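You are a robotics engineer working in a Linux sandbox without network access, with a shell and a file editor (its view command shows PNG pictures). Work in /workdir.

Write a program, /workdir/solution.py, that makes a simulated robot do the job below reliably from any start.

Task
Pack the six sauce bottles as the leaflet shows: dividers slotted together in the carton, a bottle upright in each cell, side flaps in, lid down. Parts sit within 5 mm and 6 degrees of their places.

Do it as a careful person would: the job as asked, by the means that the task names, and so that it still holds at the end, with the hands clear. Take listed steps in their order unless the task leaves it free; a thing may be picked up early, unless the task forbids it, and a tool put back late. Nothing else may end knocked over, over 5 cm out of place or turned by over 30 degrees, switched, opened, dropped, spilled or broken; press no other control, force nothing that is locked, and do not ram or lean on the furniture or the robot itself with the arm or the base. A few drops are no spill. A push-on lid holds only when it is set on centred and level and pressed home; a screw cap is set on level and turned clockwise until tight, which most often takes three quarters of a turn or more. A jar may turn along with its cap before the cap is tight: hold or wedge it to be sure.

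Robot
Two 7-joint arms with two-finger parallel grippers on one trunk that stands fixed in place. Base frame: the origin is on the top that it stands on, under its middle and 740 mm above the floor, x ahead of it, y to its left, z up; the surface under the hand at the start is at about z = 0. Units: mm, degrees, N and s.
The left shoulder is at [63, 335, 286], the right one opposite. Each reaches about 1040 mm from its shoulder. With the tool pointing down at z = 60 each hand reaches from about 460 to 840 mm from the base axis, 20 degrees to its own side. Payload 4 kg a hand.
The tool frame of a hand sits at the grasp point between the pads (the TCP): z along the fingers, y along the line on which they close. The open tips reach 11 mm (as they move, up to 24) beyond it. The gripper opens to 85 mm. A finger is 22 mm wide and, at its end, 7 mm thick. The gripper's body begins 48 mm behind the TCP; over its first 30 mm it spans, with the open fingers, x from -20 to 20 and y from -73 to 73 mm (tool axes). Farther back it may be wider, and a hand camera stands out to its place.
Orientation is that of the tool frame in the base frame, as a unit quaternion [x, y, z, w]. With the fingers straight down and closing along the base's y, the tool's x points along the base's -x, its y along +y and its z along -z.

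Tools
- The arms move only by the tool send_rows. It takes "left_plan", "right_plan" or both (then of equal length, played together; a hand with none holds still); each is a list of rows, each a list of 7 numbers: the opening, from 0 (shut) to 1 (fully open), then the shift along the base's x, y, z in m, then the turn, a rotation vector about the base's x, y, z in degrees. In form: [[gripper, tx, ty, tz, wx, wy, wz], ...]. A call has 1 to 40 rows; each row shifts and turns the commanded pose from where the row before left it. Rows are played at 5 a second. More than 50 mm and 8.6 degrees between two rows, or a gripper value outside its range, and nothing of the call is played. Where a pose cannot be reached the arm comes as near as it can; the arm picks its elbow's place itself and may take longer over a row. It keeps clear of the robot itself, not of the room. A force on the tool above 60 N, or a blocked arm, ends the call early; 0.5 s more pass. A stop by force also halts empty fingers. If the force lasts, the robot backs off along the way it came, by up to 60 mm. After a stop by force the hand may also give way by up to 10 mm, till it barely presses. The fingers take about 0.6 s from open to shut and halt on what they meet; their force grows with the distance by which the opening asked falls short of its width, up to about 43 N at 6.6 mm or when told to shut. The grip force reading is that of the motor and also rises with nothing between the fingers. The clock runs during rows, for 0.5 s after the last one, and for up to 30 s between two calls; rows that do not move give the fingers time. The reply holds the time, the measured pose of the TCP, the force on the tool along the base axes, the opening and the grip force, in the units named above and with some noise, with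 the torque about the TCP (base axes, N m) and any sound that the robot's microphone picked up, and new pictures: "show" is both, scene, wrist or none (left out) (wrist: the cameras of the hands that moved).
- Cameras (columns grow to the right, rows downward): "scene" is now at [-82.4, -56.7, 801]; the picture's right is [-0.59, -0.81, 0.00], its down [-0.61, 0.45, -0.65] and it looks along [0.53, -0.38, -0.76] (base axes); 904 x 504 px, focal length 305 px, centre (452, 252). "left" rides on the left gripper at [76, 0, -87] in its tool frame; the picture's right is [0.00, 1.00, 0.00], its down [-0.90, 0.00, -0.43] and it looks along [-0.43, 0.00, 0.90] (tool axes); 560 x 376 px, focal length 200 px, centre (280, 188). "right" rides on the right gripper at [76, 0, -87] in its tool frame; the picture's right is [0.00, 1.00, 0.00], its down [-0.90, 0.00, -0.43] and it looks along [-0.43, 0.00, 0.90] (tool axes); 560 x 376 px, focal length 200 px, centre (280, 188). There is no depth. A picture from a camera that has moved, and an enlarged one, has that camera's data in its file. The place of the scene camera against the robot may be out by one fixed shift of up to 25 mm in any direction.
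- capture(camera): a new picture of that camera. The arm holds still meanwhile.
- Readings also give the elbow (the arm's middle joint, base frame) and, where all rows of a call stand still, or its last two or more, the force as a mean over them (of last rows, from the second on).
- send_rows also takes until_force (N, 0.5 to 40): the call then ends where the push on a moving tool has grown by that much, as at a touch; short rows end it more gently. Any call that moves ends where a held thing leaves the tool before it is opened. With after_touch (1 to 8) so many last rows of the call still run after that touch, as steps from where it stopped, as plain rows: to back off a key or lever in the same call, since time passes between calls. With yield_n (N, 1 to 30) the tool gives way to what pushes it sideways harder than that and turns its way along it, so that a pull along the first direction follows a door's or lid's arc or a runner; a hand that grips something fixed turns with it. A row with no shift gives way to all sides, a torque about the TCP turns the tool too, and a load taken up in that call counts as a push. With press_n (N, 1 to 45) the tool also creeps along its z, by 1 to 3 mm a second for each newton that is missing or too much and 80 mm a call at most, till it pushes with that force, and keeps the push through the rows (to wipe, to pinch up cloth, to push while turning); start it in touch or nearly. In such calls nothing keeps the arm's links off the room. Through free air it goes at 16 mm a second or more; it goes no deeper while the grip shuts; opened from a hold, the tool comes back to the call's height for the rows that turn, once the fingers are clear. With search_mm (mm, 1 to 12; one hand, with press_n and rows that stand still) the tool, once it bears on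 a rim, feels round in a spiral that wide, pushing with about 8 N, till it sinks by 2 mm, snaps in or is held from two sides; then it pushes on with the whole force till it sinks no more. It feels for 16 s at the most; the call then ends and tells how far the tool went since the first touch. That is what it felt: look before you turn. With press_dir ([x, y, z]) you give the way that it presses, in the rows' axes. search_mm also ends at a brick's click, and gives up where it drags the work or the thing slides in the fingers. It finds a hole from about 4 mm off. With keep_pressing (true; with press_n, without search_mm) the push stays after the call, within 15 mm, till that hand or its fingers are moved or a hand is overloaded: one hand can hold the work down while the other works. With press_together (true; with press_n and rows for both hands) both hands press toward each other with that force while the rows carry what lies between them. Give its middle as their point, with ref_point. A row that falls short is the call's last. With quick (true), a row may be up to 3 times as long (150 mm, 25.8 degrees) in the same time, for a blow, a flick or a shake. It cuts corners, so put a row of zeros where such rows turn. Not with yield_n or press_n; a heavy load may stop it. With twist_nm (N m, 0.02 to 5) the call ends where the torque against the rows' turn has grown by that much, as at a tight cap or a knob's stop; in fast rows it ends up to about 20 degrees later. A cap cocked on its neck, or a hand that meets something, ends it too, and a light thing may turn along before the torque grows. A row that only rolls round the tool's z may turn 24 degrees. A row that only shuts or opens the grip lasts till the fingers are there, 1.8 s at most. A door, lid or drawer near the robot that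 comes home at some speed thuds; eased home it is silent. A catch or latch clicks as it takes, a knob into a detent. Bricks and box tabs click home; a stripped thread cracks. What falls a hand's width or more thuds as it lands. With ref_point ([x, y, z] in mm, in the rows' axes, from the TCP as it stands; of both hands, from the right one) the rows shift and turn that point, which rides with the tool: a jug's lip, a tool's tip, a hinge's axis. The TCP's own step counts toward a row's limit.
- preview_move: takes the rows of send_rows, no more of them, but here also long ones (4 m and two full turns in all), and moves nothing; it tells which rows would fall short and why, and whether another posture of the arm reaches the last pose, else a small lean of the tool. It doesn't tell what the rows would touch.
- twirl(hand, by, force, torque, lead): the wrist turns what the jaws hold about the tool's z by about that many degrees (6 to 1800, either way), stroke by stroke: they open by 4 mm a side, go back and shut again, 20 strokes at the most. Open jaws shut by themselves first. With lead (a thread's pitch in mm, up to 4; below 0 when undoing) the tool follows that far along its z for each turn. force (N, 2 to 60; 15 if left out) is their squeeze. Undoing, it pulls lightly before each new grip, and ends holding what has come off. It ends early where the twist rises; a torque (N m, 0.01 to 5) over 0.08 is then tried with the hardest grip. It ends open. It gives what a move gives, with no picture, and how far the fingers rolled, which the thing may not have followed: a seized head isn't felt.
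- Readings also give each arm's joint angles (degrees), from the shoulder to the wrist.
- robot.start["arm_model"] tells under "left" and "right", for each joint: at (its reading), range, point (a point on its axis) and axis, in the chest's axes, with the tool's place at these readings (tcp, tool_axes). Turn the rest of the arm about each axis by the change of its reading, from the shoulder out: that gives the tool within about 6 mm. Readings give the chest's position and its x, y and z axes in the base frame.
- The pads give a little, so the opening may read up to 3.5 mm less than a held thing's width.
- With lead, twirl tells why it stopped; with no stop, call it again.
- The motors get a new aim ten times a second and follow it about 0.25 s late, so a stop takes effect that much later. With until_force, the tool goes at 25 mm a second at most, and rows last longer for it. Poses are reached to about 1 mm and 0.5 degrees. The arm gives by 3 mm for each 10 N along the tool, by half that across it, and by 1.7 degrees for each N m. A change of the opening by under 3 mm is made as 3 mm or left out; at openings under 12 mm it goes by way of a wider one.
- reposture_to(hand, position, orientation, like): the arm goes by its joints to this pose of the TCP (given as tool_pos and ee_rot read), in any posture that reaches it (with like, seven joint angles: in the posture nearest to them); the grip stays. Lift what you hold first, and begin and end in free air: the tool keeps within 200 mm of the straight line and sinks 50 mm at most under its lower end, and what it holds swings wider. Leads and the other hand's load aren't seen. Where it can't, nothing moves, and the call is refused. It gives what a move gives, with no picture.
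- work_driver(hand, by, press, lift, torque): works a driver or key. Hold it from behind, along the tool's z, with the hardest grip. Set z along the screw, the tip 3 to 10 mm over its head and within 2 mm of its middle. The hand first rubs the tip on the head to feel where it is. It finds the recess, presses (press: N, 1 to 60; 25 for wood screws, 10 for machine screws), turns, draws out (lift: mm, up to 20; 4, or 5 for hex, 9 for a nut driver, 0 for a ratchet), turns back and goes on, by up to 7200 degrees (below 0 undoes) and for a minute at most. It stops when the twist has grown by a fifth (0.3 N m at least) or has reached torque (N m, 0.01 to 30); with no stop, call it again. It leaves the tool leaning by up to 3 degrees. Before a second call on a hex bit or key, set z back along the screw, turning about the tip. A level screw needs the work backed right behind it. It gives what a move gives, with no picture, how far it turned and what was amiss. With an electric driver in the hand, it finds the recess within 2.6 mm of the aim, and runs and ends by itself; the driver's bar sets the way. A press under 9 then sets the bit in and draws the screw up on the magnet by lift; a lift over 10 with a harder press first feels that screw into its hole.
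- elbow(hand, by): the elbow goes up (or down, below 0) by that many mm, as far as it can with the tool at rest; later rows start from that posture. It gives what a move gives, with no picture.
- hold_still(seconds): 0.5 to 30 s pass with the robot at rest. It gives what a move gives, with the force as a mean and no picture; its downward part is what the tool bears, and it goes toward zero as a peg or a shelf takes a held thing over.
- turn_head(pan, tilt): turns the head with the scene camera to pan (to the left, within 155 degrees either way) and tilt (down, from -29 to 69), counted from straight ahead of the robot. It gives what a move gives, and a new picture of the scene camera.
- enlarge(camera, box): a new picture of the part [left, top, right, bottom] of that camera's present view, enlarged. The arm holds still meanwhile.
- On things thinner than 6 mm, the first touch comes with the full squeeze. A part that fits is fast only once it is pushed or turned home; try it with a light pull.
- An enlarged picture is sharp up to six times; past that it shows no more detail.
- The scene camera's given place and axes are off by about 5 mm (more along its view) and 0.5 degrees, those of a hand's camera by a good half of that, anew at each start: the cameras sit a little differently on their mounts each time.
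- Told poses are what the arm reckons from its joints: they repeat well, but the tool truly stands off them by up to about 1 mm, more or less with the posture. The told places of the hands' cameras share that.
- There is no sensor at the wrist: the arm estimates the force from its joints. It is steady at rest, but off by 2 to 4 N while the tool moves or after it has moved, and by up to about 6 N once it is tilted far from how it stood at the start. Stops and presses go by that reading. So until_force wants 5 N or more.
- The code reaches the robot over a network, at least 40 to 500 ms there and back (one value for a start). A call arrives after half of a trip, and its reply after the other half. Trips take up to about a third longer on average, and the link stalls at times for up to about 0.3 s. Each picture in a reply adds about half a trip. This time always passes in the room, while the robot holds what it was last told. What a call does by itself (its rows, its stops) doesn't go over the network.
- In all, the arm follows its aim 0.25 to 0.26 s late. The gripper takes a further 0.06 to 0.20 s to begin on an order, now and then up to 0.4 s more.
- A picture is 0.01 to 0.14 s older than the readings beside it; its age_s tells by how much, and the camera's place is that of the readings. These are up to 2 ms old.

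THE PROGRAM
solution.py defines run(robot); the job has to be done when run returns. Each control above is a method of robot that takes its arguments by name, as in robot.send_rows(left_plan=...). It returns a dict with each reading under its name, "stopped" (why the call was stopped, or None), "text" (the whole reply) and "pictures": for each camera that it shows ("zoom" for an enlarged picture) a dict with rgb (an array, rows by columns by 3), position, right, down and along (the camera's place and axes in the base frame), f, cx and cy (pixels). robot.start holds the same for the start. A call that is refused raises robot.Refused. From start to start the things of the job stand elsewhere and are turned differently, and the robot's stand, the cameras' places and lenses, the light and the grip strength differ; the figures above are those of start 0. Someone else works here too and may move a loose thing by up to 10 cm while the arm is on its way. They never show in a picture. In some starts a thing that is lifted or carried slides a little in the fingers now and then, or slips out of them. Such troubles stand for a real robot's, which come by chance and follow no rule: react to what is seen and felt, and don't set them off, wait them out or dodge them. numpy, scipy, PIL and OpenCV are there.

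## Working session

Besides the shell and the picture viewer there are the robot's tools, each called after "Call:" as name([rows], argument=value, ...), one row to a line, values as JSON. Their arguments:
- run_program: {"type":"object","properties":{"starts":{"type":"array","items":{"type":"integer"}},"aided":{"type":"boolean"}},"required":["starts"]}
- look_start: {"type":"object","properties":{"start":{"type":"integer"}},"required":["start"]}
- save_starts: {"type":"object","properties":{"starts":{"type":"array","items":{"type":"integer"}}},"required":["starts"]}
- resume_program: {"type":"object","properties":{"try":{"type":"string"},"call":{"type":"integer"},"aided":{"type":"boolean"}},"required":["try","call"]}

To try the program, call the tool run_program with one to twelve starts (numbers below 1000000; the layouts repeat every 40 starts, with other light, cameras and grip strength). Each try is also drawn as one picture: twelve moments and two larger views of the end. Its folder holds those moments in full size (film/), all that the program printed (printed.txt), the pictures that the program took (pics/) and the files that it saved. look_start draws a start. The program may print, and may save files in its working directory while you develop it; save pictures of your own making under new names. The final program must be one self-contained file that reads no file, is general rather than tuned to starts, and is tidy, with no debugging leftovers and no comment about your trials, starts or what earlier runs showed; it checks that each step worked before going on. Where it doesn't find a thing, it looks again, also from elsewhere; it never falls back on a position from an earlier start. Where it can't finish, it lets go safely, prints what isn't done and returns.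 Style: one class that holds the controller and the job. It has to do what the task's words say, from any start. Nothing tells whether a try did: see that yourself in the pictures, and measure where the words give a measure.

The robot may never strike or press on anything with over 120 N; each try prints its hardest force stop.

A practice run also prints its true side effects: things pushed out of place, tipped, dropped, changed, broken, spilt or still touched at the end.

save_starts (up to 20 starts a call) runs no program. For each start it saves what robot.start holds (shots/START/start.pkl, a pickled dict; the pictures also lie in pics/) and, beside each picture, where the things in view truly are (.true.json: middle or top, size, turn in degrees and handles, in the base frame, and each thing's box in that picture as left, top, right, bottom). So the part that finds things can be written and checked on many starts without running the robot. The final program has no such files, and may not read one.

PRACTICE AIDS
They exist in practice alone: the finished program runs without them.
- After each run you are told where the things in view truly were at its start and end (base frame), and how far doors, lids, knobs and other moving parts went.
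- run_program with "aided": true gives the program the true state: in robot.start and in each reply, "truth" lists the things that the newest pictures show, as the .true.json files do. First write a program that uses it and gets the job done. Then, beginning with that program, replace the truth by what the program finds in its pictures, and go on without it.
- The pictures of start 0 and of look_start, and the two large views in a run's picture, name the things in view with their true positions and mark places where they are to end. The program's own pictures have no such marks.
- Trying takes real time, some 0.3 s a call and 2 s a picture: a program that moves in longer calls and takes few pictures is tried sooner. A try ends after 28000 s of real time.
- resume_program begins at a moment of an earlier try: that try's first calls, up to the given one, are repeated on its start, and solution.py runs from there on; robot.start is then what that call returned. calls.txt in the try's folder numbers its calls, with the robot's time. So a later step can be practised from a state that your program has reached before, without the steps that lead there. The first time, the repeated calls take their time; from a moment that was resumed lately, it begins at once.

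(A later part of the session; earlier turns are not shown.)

Call:
run_program(starts=[437,462,319,312,205,209], aided=true)

```text
start 437: the program ran to its end; ended at 2201 s after 1076 calls; force stops 0; side effects: none; picture: runs/053_start437/film.png
truly, at the start (base frame, mm): bottle carton middle [348.0, -581.0, 57.0], turned -178.0 degrees; long divider middle [374.0, -786.0, 50.0], turned -159.0 degrees; short divider middle [358.0, -744.0, 50.0], turned -159.0 degrees; short divider middle [343.0, -702.0, 50.0], turned -159.0 degrees; sauce bottle middle [500.0, -535.0, 52.0], turned -93.0 degrees; sauce bottle middle [300.0, -330.0, 52.0], turned 56.0 degrees; sauce bottle middle [154.0, -237.0, 52.0], turned 54.0 degrees; sauce bottle middle [194.0, -71.0, 52.0], turned -69.0 degrees; sauce bottle middle [462.0, -388.0, 52.0], turned -74.0 degrees; sauce bottle middle [365.0, -145.0, 52.0], turned -55.0 degrees; bottle carton second side flap middle [250.0, -584.0, 132.0], turned to 118.0 degrees (shut 0.0, open 170.0); bottle carton lid middle [350.0, -661.0, 169.0], turned to 112.0 degrees (shut 0.0, open 170.0); leaflet middle [74.0, -638.0, 133.0], turned 97.0 degrees; bottle carton first side flap middle [445.0, -578.0, 132.0], turned to 118.0 degrees (shut 0.0, open 170.0); divider rest middle [358.0, -744.0, 12.0], turned 111.0 degrees; orange t-shirt middle [290.0, 136.0, 28.0], its own corners (two of the hem, then the upper outer ends) [[353.0, 118.0, 2.0], [324.0, 205.0, 2.0], [294.0, 232.0, 1.0], [334.0, 54.0, 1.0]], the middle of its top edge [190.0, 157.0, 2.0], 20% lying open
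truly, at the end (base frame, mm): bottle carton middle [270.0, -499.0, 57.0], turned 173.0 degrees; long divider middle [265.0, -514.0, 45.0], turned -169.0 degrees; short divider middle [294.0, -508.0, 45.0], turned -67.0 degrees; short divider middle [334.0, -699.0, 50.0], turned -160.0 degrees; sauce bottle middle [500.0, -535.0, 52.0], turned -93.0 degrees; sauce bottle middle [300.0, -330.0, 52.0], turned 56.0 degrees; sauce bottle middle [154.0, -237.0, 52.0], turned 54.0 degrees; sauce bottle middle [194.0, -71.0, 52.0], turned -69.0 degrees; sauce bottle middle [462.0, -388.0, 52.0], turned -74.0 degrees; sauce bottle middle [365.0, -145.0, 52.0], turned -55.0 degrees; bottle carton first side flap middle [360.0, -510.0, 135.0], turned to 98.9 degrees (shut 0.0, open 170.0); bottle carton lid middle [263.0, -558.0, 174.0], turned to 90.5 degrees (shut 0.0, open 170.0); bottle carton second side flap middle [173.0, -488.0, 132.0], turned to 118.6 degrees (shut 0.0, open 170.0)
truly, parts that move: bottle carton second side flap turns from 0 (shut) to 170 (open) degrees: 118 at the start, 118 to 118.6 on the way, 118.6 at the end; bottle carton lid turns from 0 (shut) to 170 (open) degrees: 112 at the start, 75.4 to 112 on the way, 90.5 at the end; bottle carton first side flap turns from 0 (shut) to 170 (open) degrees: 118 at the start, 97.3 to 118 on the way, 98.9 at the end
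Setback: the carton is not where it was
Setback: test
Setback: a divider does not go down to the carton's floor
Setback: a divider does not go down to the carton's floor
Setback: a divider does not go down to the carton's floor
Setback: a divider does not go down to the carton's floor
Setback: a divider does not go down to the carton's floor
Setback: a divider does not go down to the carton's floor
Not done: divider 3, bottle 1, bottle 2, bottle 3, bottle 4, bottle 5, bottle 6, centring the bottles, working the lid's crease, first side flap, second side flap, lid

start 462: the program ran to its end; ended at 446 s after 179 calls; force stops 0; side effects: none; picture: runs/053_start462/film.png
truly, at the start (base frame, mm): bottle carton middle [424.0, -504.0, 57.0], turned -149.0 degrees; long divider middle [343.0, -738.0, 50.0], turned 157.0 degrees; short divider middle [361.0, -697.0, 50.0], turned 157.0 degrees; short divider middle [378.0, -655.0, 50.0], turned 157.0 degrees; sauce bottle middle [380.0, -314.0, 52.0], turned 77.0 degrees; sauce bottle middle [483.0, -82.0, 52.0], turned -92.0 degrees; sauce bottle middle [493.0, -277.0, 52.0], turned -111.0 degrees; sauce bottle middle [416.0, -202.0, 52.0], turned -88.0 degrees; sauce bottle middle [260.0, -233.0, 52.0], turned -110.0 degrees; sauce bottle middle [175.0, -62.0, 52.0], turned -34.0 degrees; bottle carton second side flap middle [341.0, -554.0, 132.0], turned to 118.0 degrees (shut 0.0, open 170.0); bottle carton lid middle [465.0, -572.0, 169.0], turned to 112.0 degrees (shut 0.0, open 170.0); bottle carton first side flap middle [508.0, -453.0, 132.0], turned to 118.0 degrees (shut 0.0, open 170.0); divider rest middle [361.0, -697.0, 12.0], turned 67.0 degrees; leaflet middle [89.0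, -683.0, 133.0], turned 73.0 degrees
truly, at the end (base frame, mm): bottle carton middle [437.0, -482.0, 57.0], turned -165.0 degrees; long divider middle [437.0, -482.0, 45.0], turned -165.0 degrees; short divider middle [465.0, -475.0, 45.0], turned -75.0 degrees; short divider middle [409.0, -490.0, 45.0], turned -74.0 degrees; sauce bottle middle [380.0, -314.0, 52.0], turned 77.0 degrees; sauce bottle middle [483.0, -82.0, 52.0], turned -92.0 degrees; sauce bottle middle [493.0, -277.0, 52.0], turned -111.0 degrees; sauce bottle middle [416.0, -202.0, 52.0], turned -88.0 degrees; sauce bottle middle [260.0, -233.0, 52.0], turned -110.0 degrees; sauce bottle middle [175.0, -62.0, 52.0], turned -34.0 degrees; bottle carton lid middle [457.0, -559.0, 169.0], turned to 112.2 degrees (shut 0.0, open 170.0); bottle carton second side flap middle [343.0, -506.0, 133.0], turned to 116.4 degrees (shut 0.0, open 170.0); bottle carton first side flap middle [531.0, -457.0, 132.0], turned to 118.0 degrees (shut 0.0, open 170.0); divider rest middle [361.0, -697.0, 12.0], turned 67.0 degrees; leaflet middle [89.0, -683.0, 133.0], turned 73.0 degrees
truly, parts that move: bottle carton second side flap turns from 0 (shut) to 170 (open) degrees: 118 at the start, 116.3 to 118 on the way, 116.4 at the end; bottle carton lid turns from 0 (shut) to 170 (open) degrees: 112 at the start, 112 to 112.2 on the way, 112.2 at the end; bottle carton first side flap turns from 0 (shut) to 170 (open) degrees: 118 at the start, 118 to 118 on the way, 118 at the end
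Setback: test

start 319: the program ran to its end; ended at 376 s after 178 calls; force stops 0; side effects: none; picture: runs/053_start319/film.png
truly, at the start (base frame, mm): bottle carton middle [449.0, -488.0, 57.0], turned 3.0 degrees; long divider middle [450.0, -717.0, 50.0], turned -174.0 degrees; short divider middle [446.0, -672.0, 50.0], turned -174.0 degrees; short divider middle [441.0, -627.0, 50.0], turned -174.0 degrees; sauce bottle middle [511.0, -280.0, 52.0], turned 163.0 degrees; sauce bottle middle [271.0, -265.0, 52.0], turned -116.0 degrees; sauce bottle middle [396.0, -333.0, 52.0], turned -28.0 degrees; sauce bottle middle [170.0, -301.0, 52.0], turned -143.0 degrees; sauce bottle middle [489.0, -367.0, 52.0], turned -122.0 degrees; sauce bottle middle [482.0, -178.0, 52.0], turned 169.0 degrees; bottle carton first side flap middle [352.0, -492.0, 132.0], turned to 118.0 degrees (shut 0.0, open 170.0); bottle carton lid middle [446.0, -408.0, 169.0], turned to 112.0 degrees (shut 0.0, open 170.0); bottle carton second side flap middle [547.0, -483.0, 132.0], turned to 118.0 degrees (shut 0.0, open 170.0); divider rest middle [446.0, -672.0, 12.0], turned 96.0 degrees; orange t-shirt middle [340.0, 186.0, 28.0], its own corners (two of the hem, then the upper outer ends) [[403.0, 168.0, 2.0], [374.0, 255.0, 2.0], [344.0, 282.0, 1.0], [384.0, 104.0, 1.0]], the middle of its top edge [240.0, 207.0, 2.0], 20% lying open; leaflet middle [87.0, -653.0, 133.0], turned 107.0 degrees
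truly, at the end (base frame, mm): bottle carton middle [455.0, -493.0, 57.0], turned -11.0 degrees; long divider middle [454.0, -493.0, 45.0], turned 169.0 degrees; short divider middle [426.0, -487.0, 45.0], turned 86.0 degrees; short divider middle [483.0, -498.0, 45.0], turned 79.0 degrees; sauce bottle middle [511.0, -280.0, 52.0], turned 163.0 degrees; sauce bottle middle [271.0, -265.0, 52.0], turned -116.0 degrees; sauce bottle middle [396.0, -333.0, 52.0], turned -28.0 degrees; sauce bottle middle [170.0, -301.0, 52.0], turned -143.0 degrees; sauce bottle middle [489.0, -367.0, 52.0], turned -122.0 degrees; sauce bottle middle [482.0, -178.0, 52.0], turned 169.0 degrees; bottle carton lid middle [470.0, -414.0, 169.0], turned to 112.1 degrees (shut 0.0, open 170.0); bottle carton second side flap middle [551.0, -510.0, 132.0], turned to 118.0 degrees (shut 0.0, open 170.0); bottle carton first side flap middle [360.0, -475.0, 132.0], turned to 118.0 degrees (shut 0.0, open 170.0); divider rest middle [446.0, -672.0, 12.0], turned 95.0 degrees; leaflet middle [87.0, -653.0, 133.0], turned 107.0 degrees
truly, parts that move: bottle carton first side flap turns from 0 (shut) to 170 (open) degrees: 118 at the start, 118 to 118 on the way, 118 at the end; bottle carton lid turns from 0 (shut) to 170 (open) degrees: 112 at the start, 112 to 112.1 on the way, 112.1 at the end; bottle carton second side flap turns from 0 (shut) to 170 (open) degrees: 118 at the start, 118 to 118 on the way, 118 at the end
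Setback: test

start 312: the program ran to its end; ended at 392 s after 176 calls; force stops 0; side effects: none; picture: runs/053_start312/film.png
truly, at the start (base frame, mm): bottle carton middle [257.0, -541.0, 57.0], turned 116.0 degrees; long divider middle [345.0, -828.0, 50.0], turned 168.0 degrees; short divider middle [354.0, -784.0, 50.0], turned 168.0 degrees; short divider middle [364.0, -740.0, 50.0], turned 168.0 degrees; sauce bottle middle [420.0, -243.0, 52.0], turned -56.0 degrees; sauce bottle middle [174.0, -301.0, 52.0], turned 70.0 degrees; sauce bottle middle [490.0, -478.0, 52.0], turned -123.0 degrees; sauce bottle middle [454.0, -659.0, 52.0], turned 86.0 degrees; sauce bottle middle [325.0, -177.0, 52.0], turned 146.0 degrees; sauce bottle middle [364.0, -384.0, 52.0], turned -66.0 degrees; bottle carton lid middle [185.0, -576.0, 169.0], turned to 112.0 degrees (shut 0.0, open 170.0); bottle carton first side flap middle [300.0, -629.0, 132.0], turned to 118.0 degrees (shut 0.0, open 170.0); bottle carton second side flap middle [214.0, -454.0, 132.0], turned to 118.0 degrees (shut 0.0, open 170.0); leaflet middle [2.0, -677.0, 133.0], turned 98.0 degrees; divider rest middle [354.0, -784.0, 12.0], turned 78.0 degrees; orange t-shirt middle [290.0, 36.0, 28.0], its own corners (two of the hem, then the upper outer ends) [[353.0, 18.0, 2.0], [324.0, 105.0, 2.0], [294.0, 132.0, 1.0], [334.0, -46.0, 1.0]], the middle of its top edge [190.0, 57.0, 2.0], 20% lying open
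truly, at the end (base frame, mm): bottle carton middle [262.0, -535.0, 57.0], turned 114.0 degrees; long divider middle [262.0, -536.0, 45.0], turned 113.0 degrees; short divider middle [274.0, -562.0, 45.0], turned -157.0 degrees; short divider middle [250.0, -509.0, 45.0], turned -156.0 degrees; sauce bottle middle [420.0, -243.0, 52.0], turned -56.0 degrees; sauce bottle middle [174.0, -301.0, 52.0], turned 70.0 degrees; sauce bottle middle [490.0, -478.0, 52.0], turned -123.0 degrees; sauce bottle middle [454.0, -659.0, 52.0], turned 86.0 degrees; sauce bottle middle [325.0, -177.0, 52.0], turned 146.0 degrees; sauce bottle middle [364.0, -384.0, 52.0], turned -66.0 degrees; bottle carton lid middle [188.0, -567.0, 169.0], turned to 112.1 degrees (shut 0.0, open 170.0); bottle carton first side flap middle [301.0, -625.0, 132.0], turned to 118.0 degrees (shut 0.0, open 170.0); bottle carton second side flap middle [223.0, -446.0, 132.0], turned to 118.0 degrees (shut 0.0, open 170.0); leaflet middle [2.0, -677.0, 133.0], turned 98.0 degrees; divider rest middle [354.0, -784.0, 12.0], turned 78.0 degrees
truly, parts that move: bottle carton lid turns from 0 (shut) to 170 (open) degrees: 112 at the start, 112 to 112.1 on the way, 112.1 at the end; bottle carton first side flap turns from 0 (shut) to 170 (open) degrees: 118 at the start, 118 to 118 on the way, 118 at the end; bottle carton second side flap turns from 0 (shut) to 170 (open) degrees: 118 at the start, 118 to 118 on the way, 118 at the end
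Setback: a part slipped out of the fingers

start 205: the program ran to its end; ended at 414 s after 169 calls; force stops 0; side effects: none; picture: runs/053_start205/film.png
truly, at the start (base frame, mm): bottle carton middle [456.0, -476.0, 57.0], turned 179.0 degrees; long divider middle [365.0, -757.0, 50.0], turned 156.0 degrees; short divider middle [383.0, -715.0, 50.0], turned 156.0 degrees; short divider middle [401.0, -674.0, 50.0], turned 156.0 degrees; sauce bottle middle [471.0, -240.0, 52.0], turned 80.0 degrees; sauce bottle middle [499.0, -356.0, 52.0], turned 82.0 degrees; sauce bottle middle [357.0, -301.0, 52.0], turned -147.0 degrees; sauce bottle middle [280.0, -422.0, 52.0], turned 173.0 degrees; sauce bottle middle [377.0, -223.0, 52.0], turned 4.0 degrees; sauce bottle middle [283.0, -78.0, 52.0], turned -23.0 degrees; bottle carton lid middle [454.0, -556.0, 169.0], turned to 112.0 degrees (shut 0.0, open 170.0); bottle carton second side flap middle [358.0, -474.0, 132.0], turned to 118.0 degrees (shut 0.0, open 170.0); bottle carton first side flap middle [553.0, -479.0, 132.0], turned to 118.0 degrees (shut 0.0, open 170.0); divider rest middle [383.0, -715.0, 12.0], turned 66.0 degrees; leaflet middle [93.0, -681.0, 133.0], turned 77.0 degrees; orange t-shirt middle [340.0, 186.0, 28.0], its own corners (two of the hem, then the upper outer ends) [[403.0, 168.0, 2.0], [374.0, 255.0, 2.0], [344.0, 282.0, 1.0], [384.0, 104.0, 1.0]], the middle of its top edge [240.0, 207.0, 2.0], 20% lying open
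truly, at the end (base frame, mm): bottle carton middle [454.0, -475.0, 57.0], turned 177.0 degrees; long divider middle [455.0, -475.0, 45.0], turned 177.0 degrees; short divider middle [484.0, -476.0, 45.0], turned -92.0 degrees; short divider middle [426.0, -473.0, 45.0], turned -92.0 degrees; sauce bottle middle [471.0, -240.0, 52.0], turned 80.0 degrees; sauce bottle middle [499.0, -356.0, 52.0], turned 82.0 degrees; sauce bottle middle [357.0, -301.0, 52.0], turned -147.0 degrees; sauce bottle middle [280.0, -422.0, 52.0], turned 173.0 degrees; sauce bottle middle [377.0, -223.0, 52.0], turned 4.0 degrees; sauce bottle middle [283.0, -78.0, 52.0], turned -23.0 degrees; bottle carton lid middle [451.0, -555.0, 169.0], turned to 112.1 degrees (shut 0.0, open 170.0); bottle carton first side flap middle [552.0, -479.0, 132.0], turned to 118.0 degrees (shut 0.0, open 170.0); bottle carton second side flap middle [357.0, -470.0, 132.0], turned to 118.0 degrees (shut 0.0, open 170.0); divider rest middle [383.0, -715.0, 12.0], turned 66.0 degrees
truly, parts that move: bottle carton lid turns from 0 (shut) to 170 (open) degrees: 112 at the start, 112 to 112.1 on the way, 112.1 at the end; bottle carton second side flap turns from 0 (shut) to 170 (open) degrees: 118 at the start, 118 to 118 on the way, 118 at the end; bottle carton first side flap turns from 0 (shut) to 170 (open) degrees: 118 at the start, 118 to 118 on the way, 118 at the end
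Setback: a part slipped out of the fingers

start 209: the program ran to its end; ended at 475 s after 203 calls; force stops 0; side effects: none; picture: runs/053_start209/film.png
truly, at the start (base frame, mm): bottle carton middle [225.0, 70.0, 57.0], turned -11.0 degrees; long divider middle [290.0, -432.0, 50.0], turned -144.0 degrees; short divider middle [264.0, -396.0, 50.0], turned -144.0 degrees; short divider middle [237.0, -360.0, 50.0], turned -144.0 degrees; sauce bottle middle [292.0, -124.0, 52.0], turned -19.0 degrees; sauce bottle middle [319.0, 248.0, 52.0], turned -5.0 degrees; sauce bottle middle [278.0, -223.0, 52.0], turned -15.0 degrees; sauce bottle middle [142.0, -74.0, 52.0], turned 129.0 degrees; sauce bottle middle [161.0, -209.0, 52.0], turned -86.0 degrees; sauce bottle middle [70.0, 192.0, 52.0], turned -13.0 degrees; bottle carton second side flap middle [321.0, 52.0, 132.0], turned to 118.0 degrees (shut 0.0, open 170.0); divider rest middle [264.0, -396.0, 12.0], turned 126.0 degrees; bottle carton lid middle [240.0, 148.0, 169.0], turned to 112.0 degrees (shut 0.0, open 170.0); bottle carton first side flap middle [129.0, 88.0, 132.0], turned to 118.0 degrees (shut 0.0, open 170.0)
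truly, at the end (base frame, mm): bottle carton middle [236.0, 72.0, 57.0], turned -22.0 degrees; long divider middle [235.0, 72.0, 45.0], turned 158.0 degrees; short divider middle [208.0, 83.0, 45.0], turned 68.0 degrees; short divider middle [261.0, 61.0, 45.0], turned 66.0 degrees; sauce bottle middle [292.0, -124.0, 52.0], turned -19.0 degrees; sauce bottle middle [319.0, 248.0, 52.0], turned -5.0 degrees; sauce bottle middle [278.0, -223.0, 52.0], turned -15.0 degrees; sauce bottle middle [142.0, -74.0, 52.0], turned 129.0 degrees; sauce bottle middle [161.0, -209.0, 52.0], turned -86.0 degrees; sauce bottle middle [70.0, 192.0, 52.0], turned -13.0 degrees; bottle carton lid middle [266.0, 146.0, 169.0], turned to 112.2 degrees (shut 0.0, open 170.0); bottle carton second side flap middle [324.0, 36.0, 133.0], turned to 113.9 degrees (shut 0.0, open 170.0); bottle carton first side flap middle [146.0, 109.0, 132.0], turned to 118.0 degrees (shut 0.0, open 170.0)
truly, parts that move: bottle carton second side flap turns from 0 (shut) to 170 (open) degrees: 118 at the start, 113.9 to 118 on the way, 113.9 at the end; bottle carton lid turns from 0 (shut) to 170 (open) degrees: 112 at the start, 112 to 112.2 on the way, 112.2 at the end; bottle carton first side flap turns from 0 (shut) to 170 (open) degrees: 118 at the start, 118 to 118 on the way, 118 at the end
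Setback: test
```

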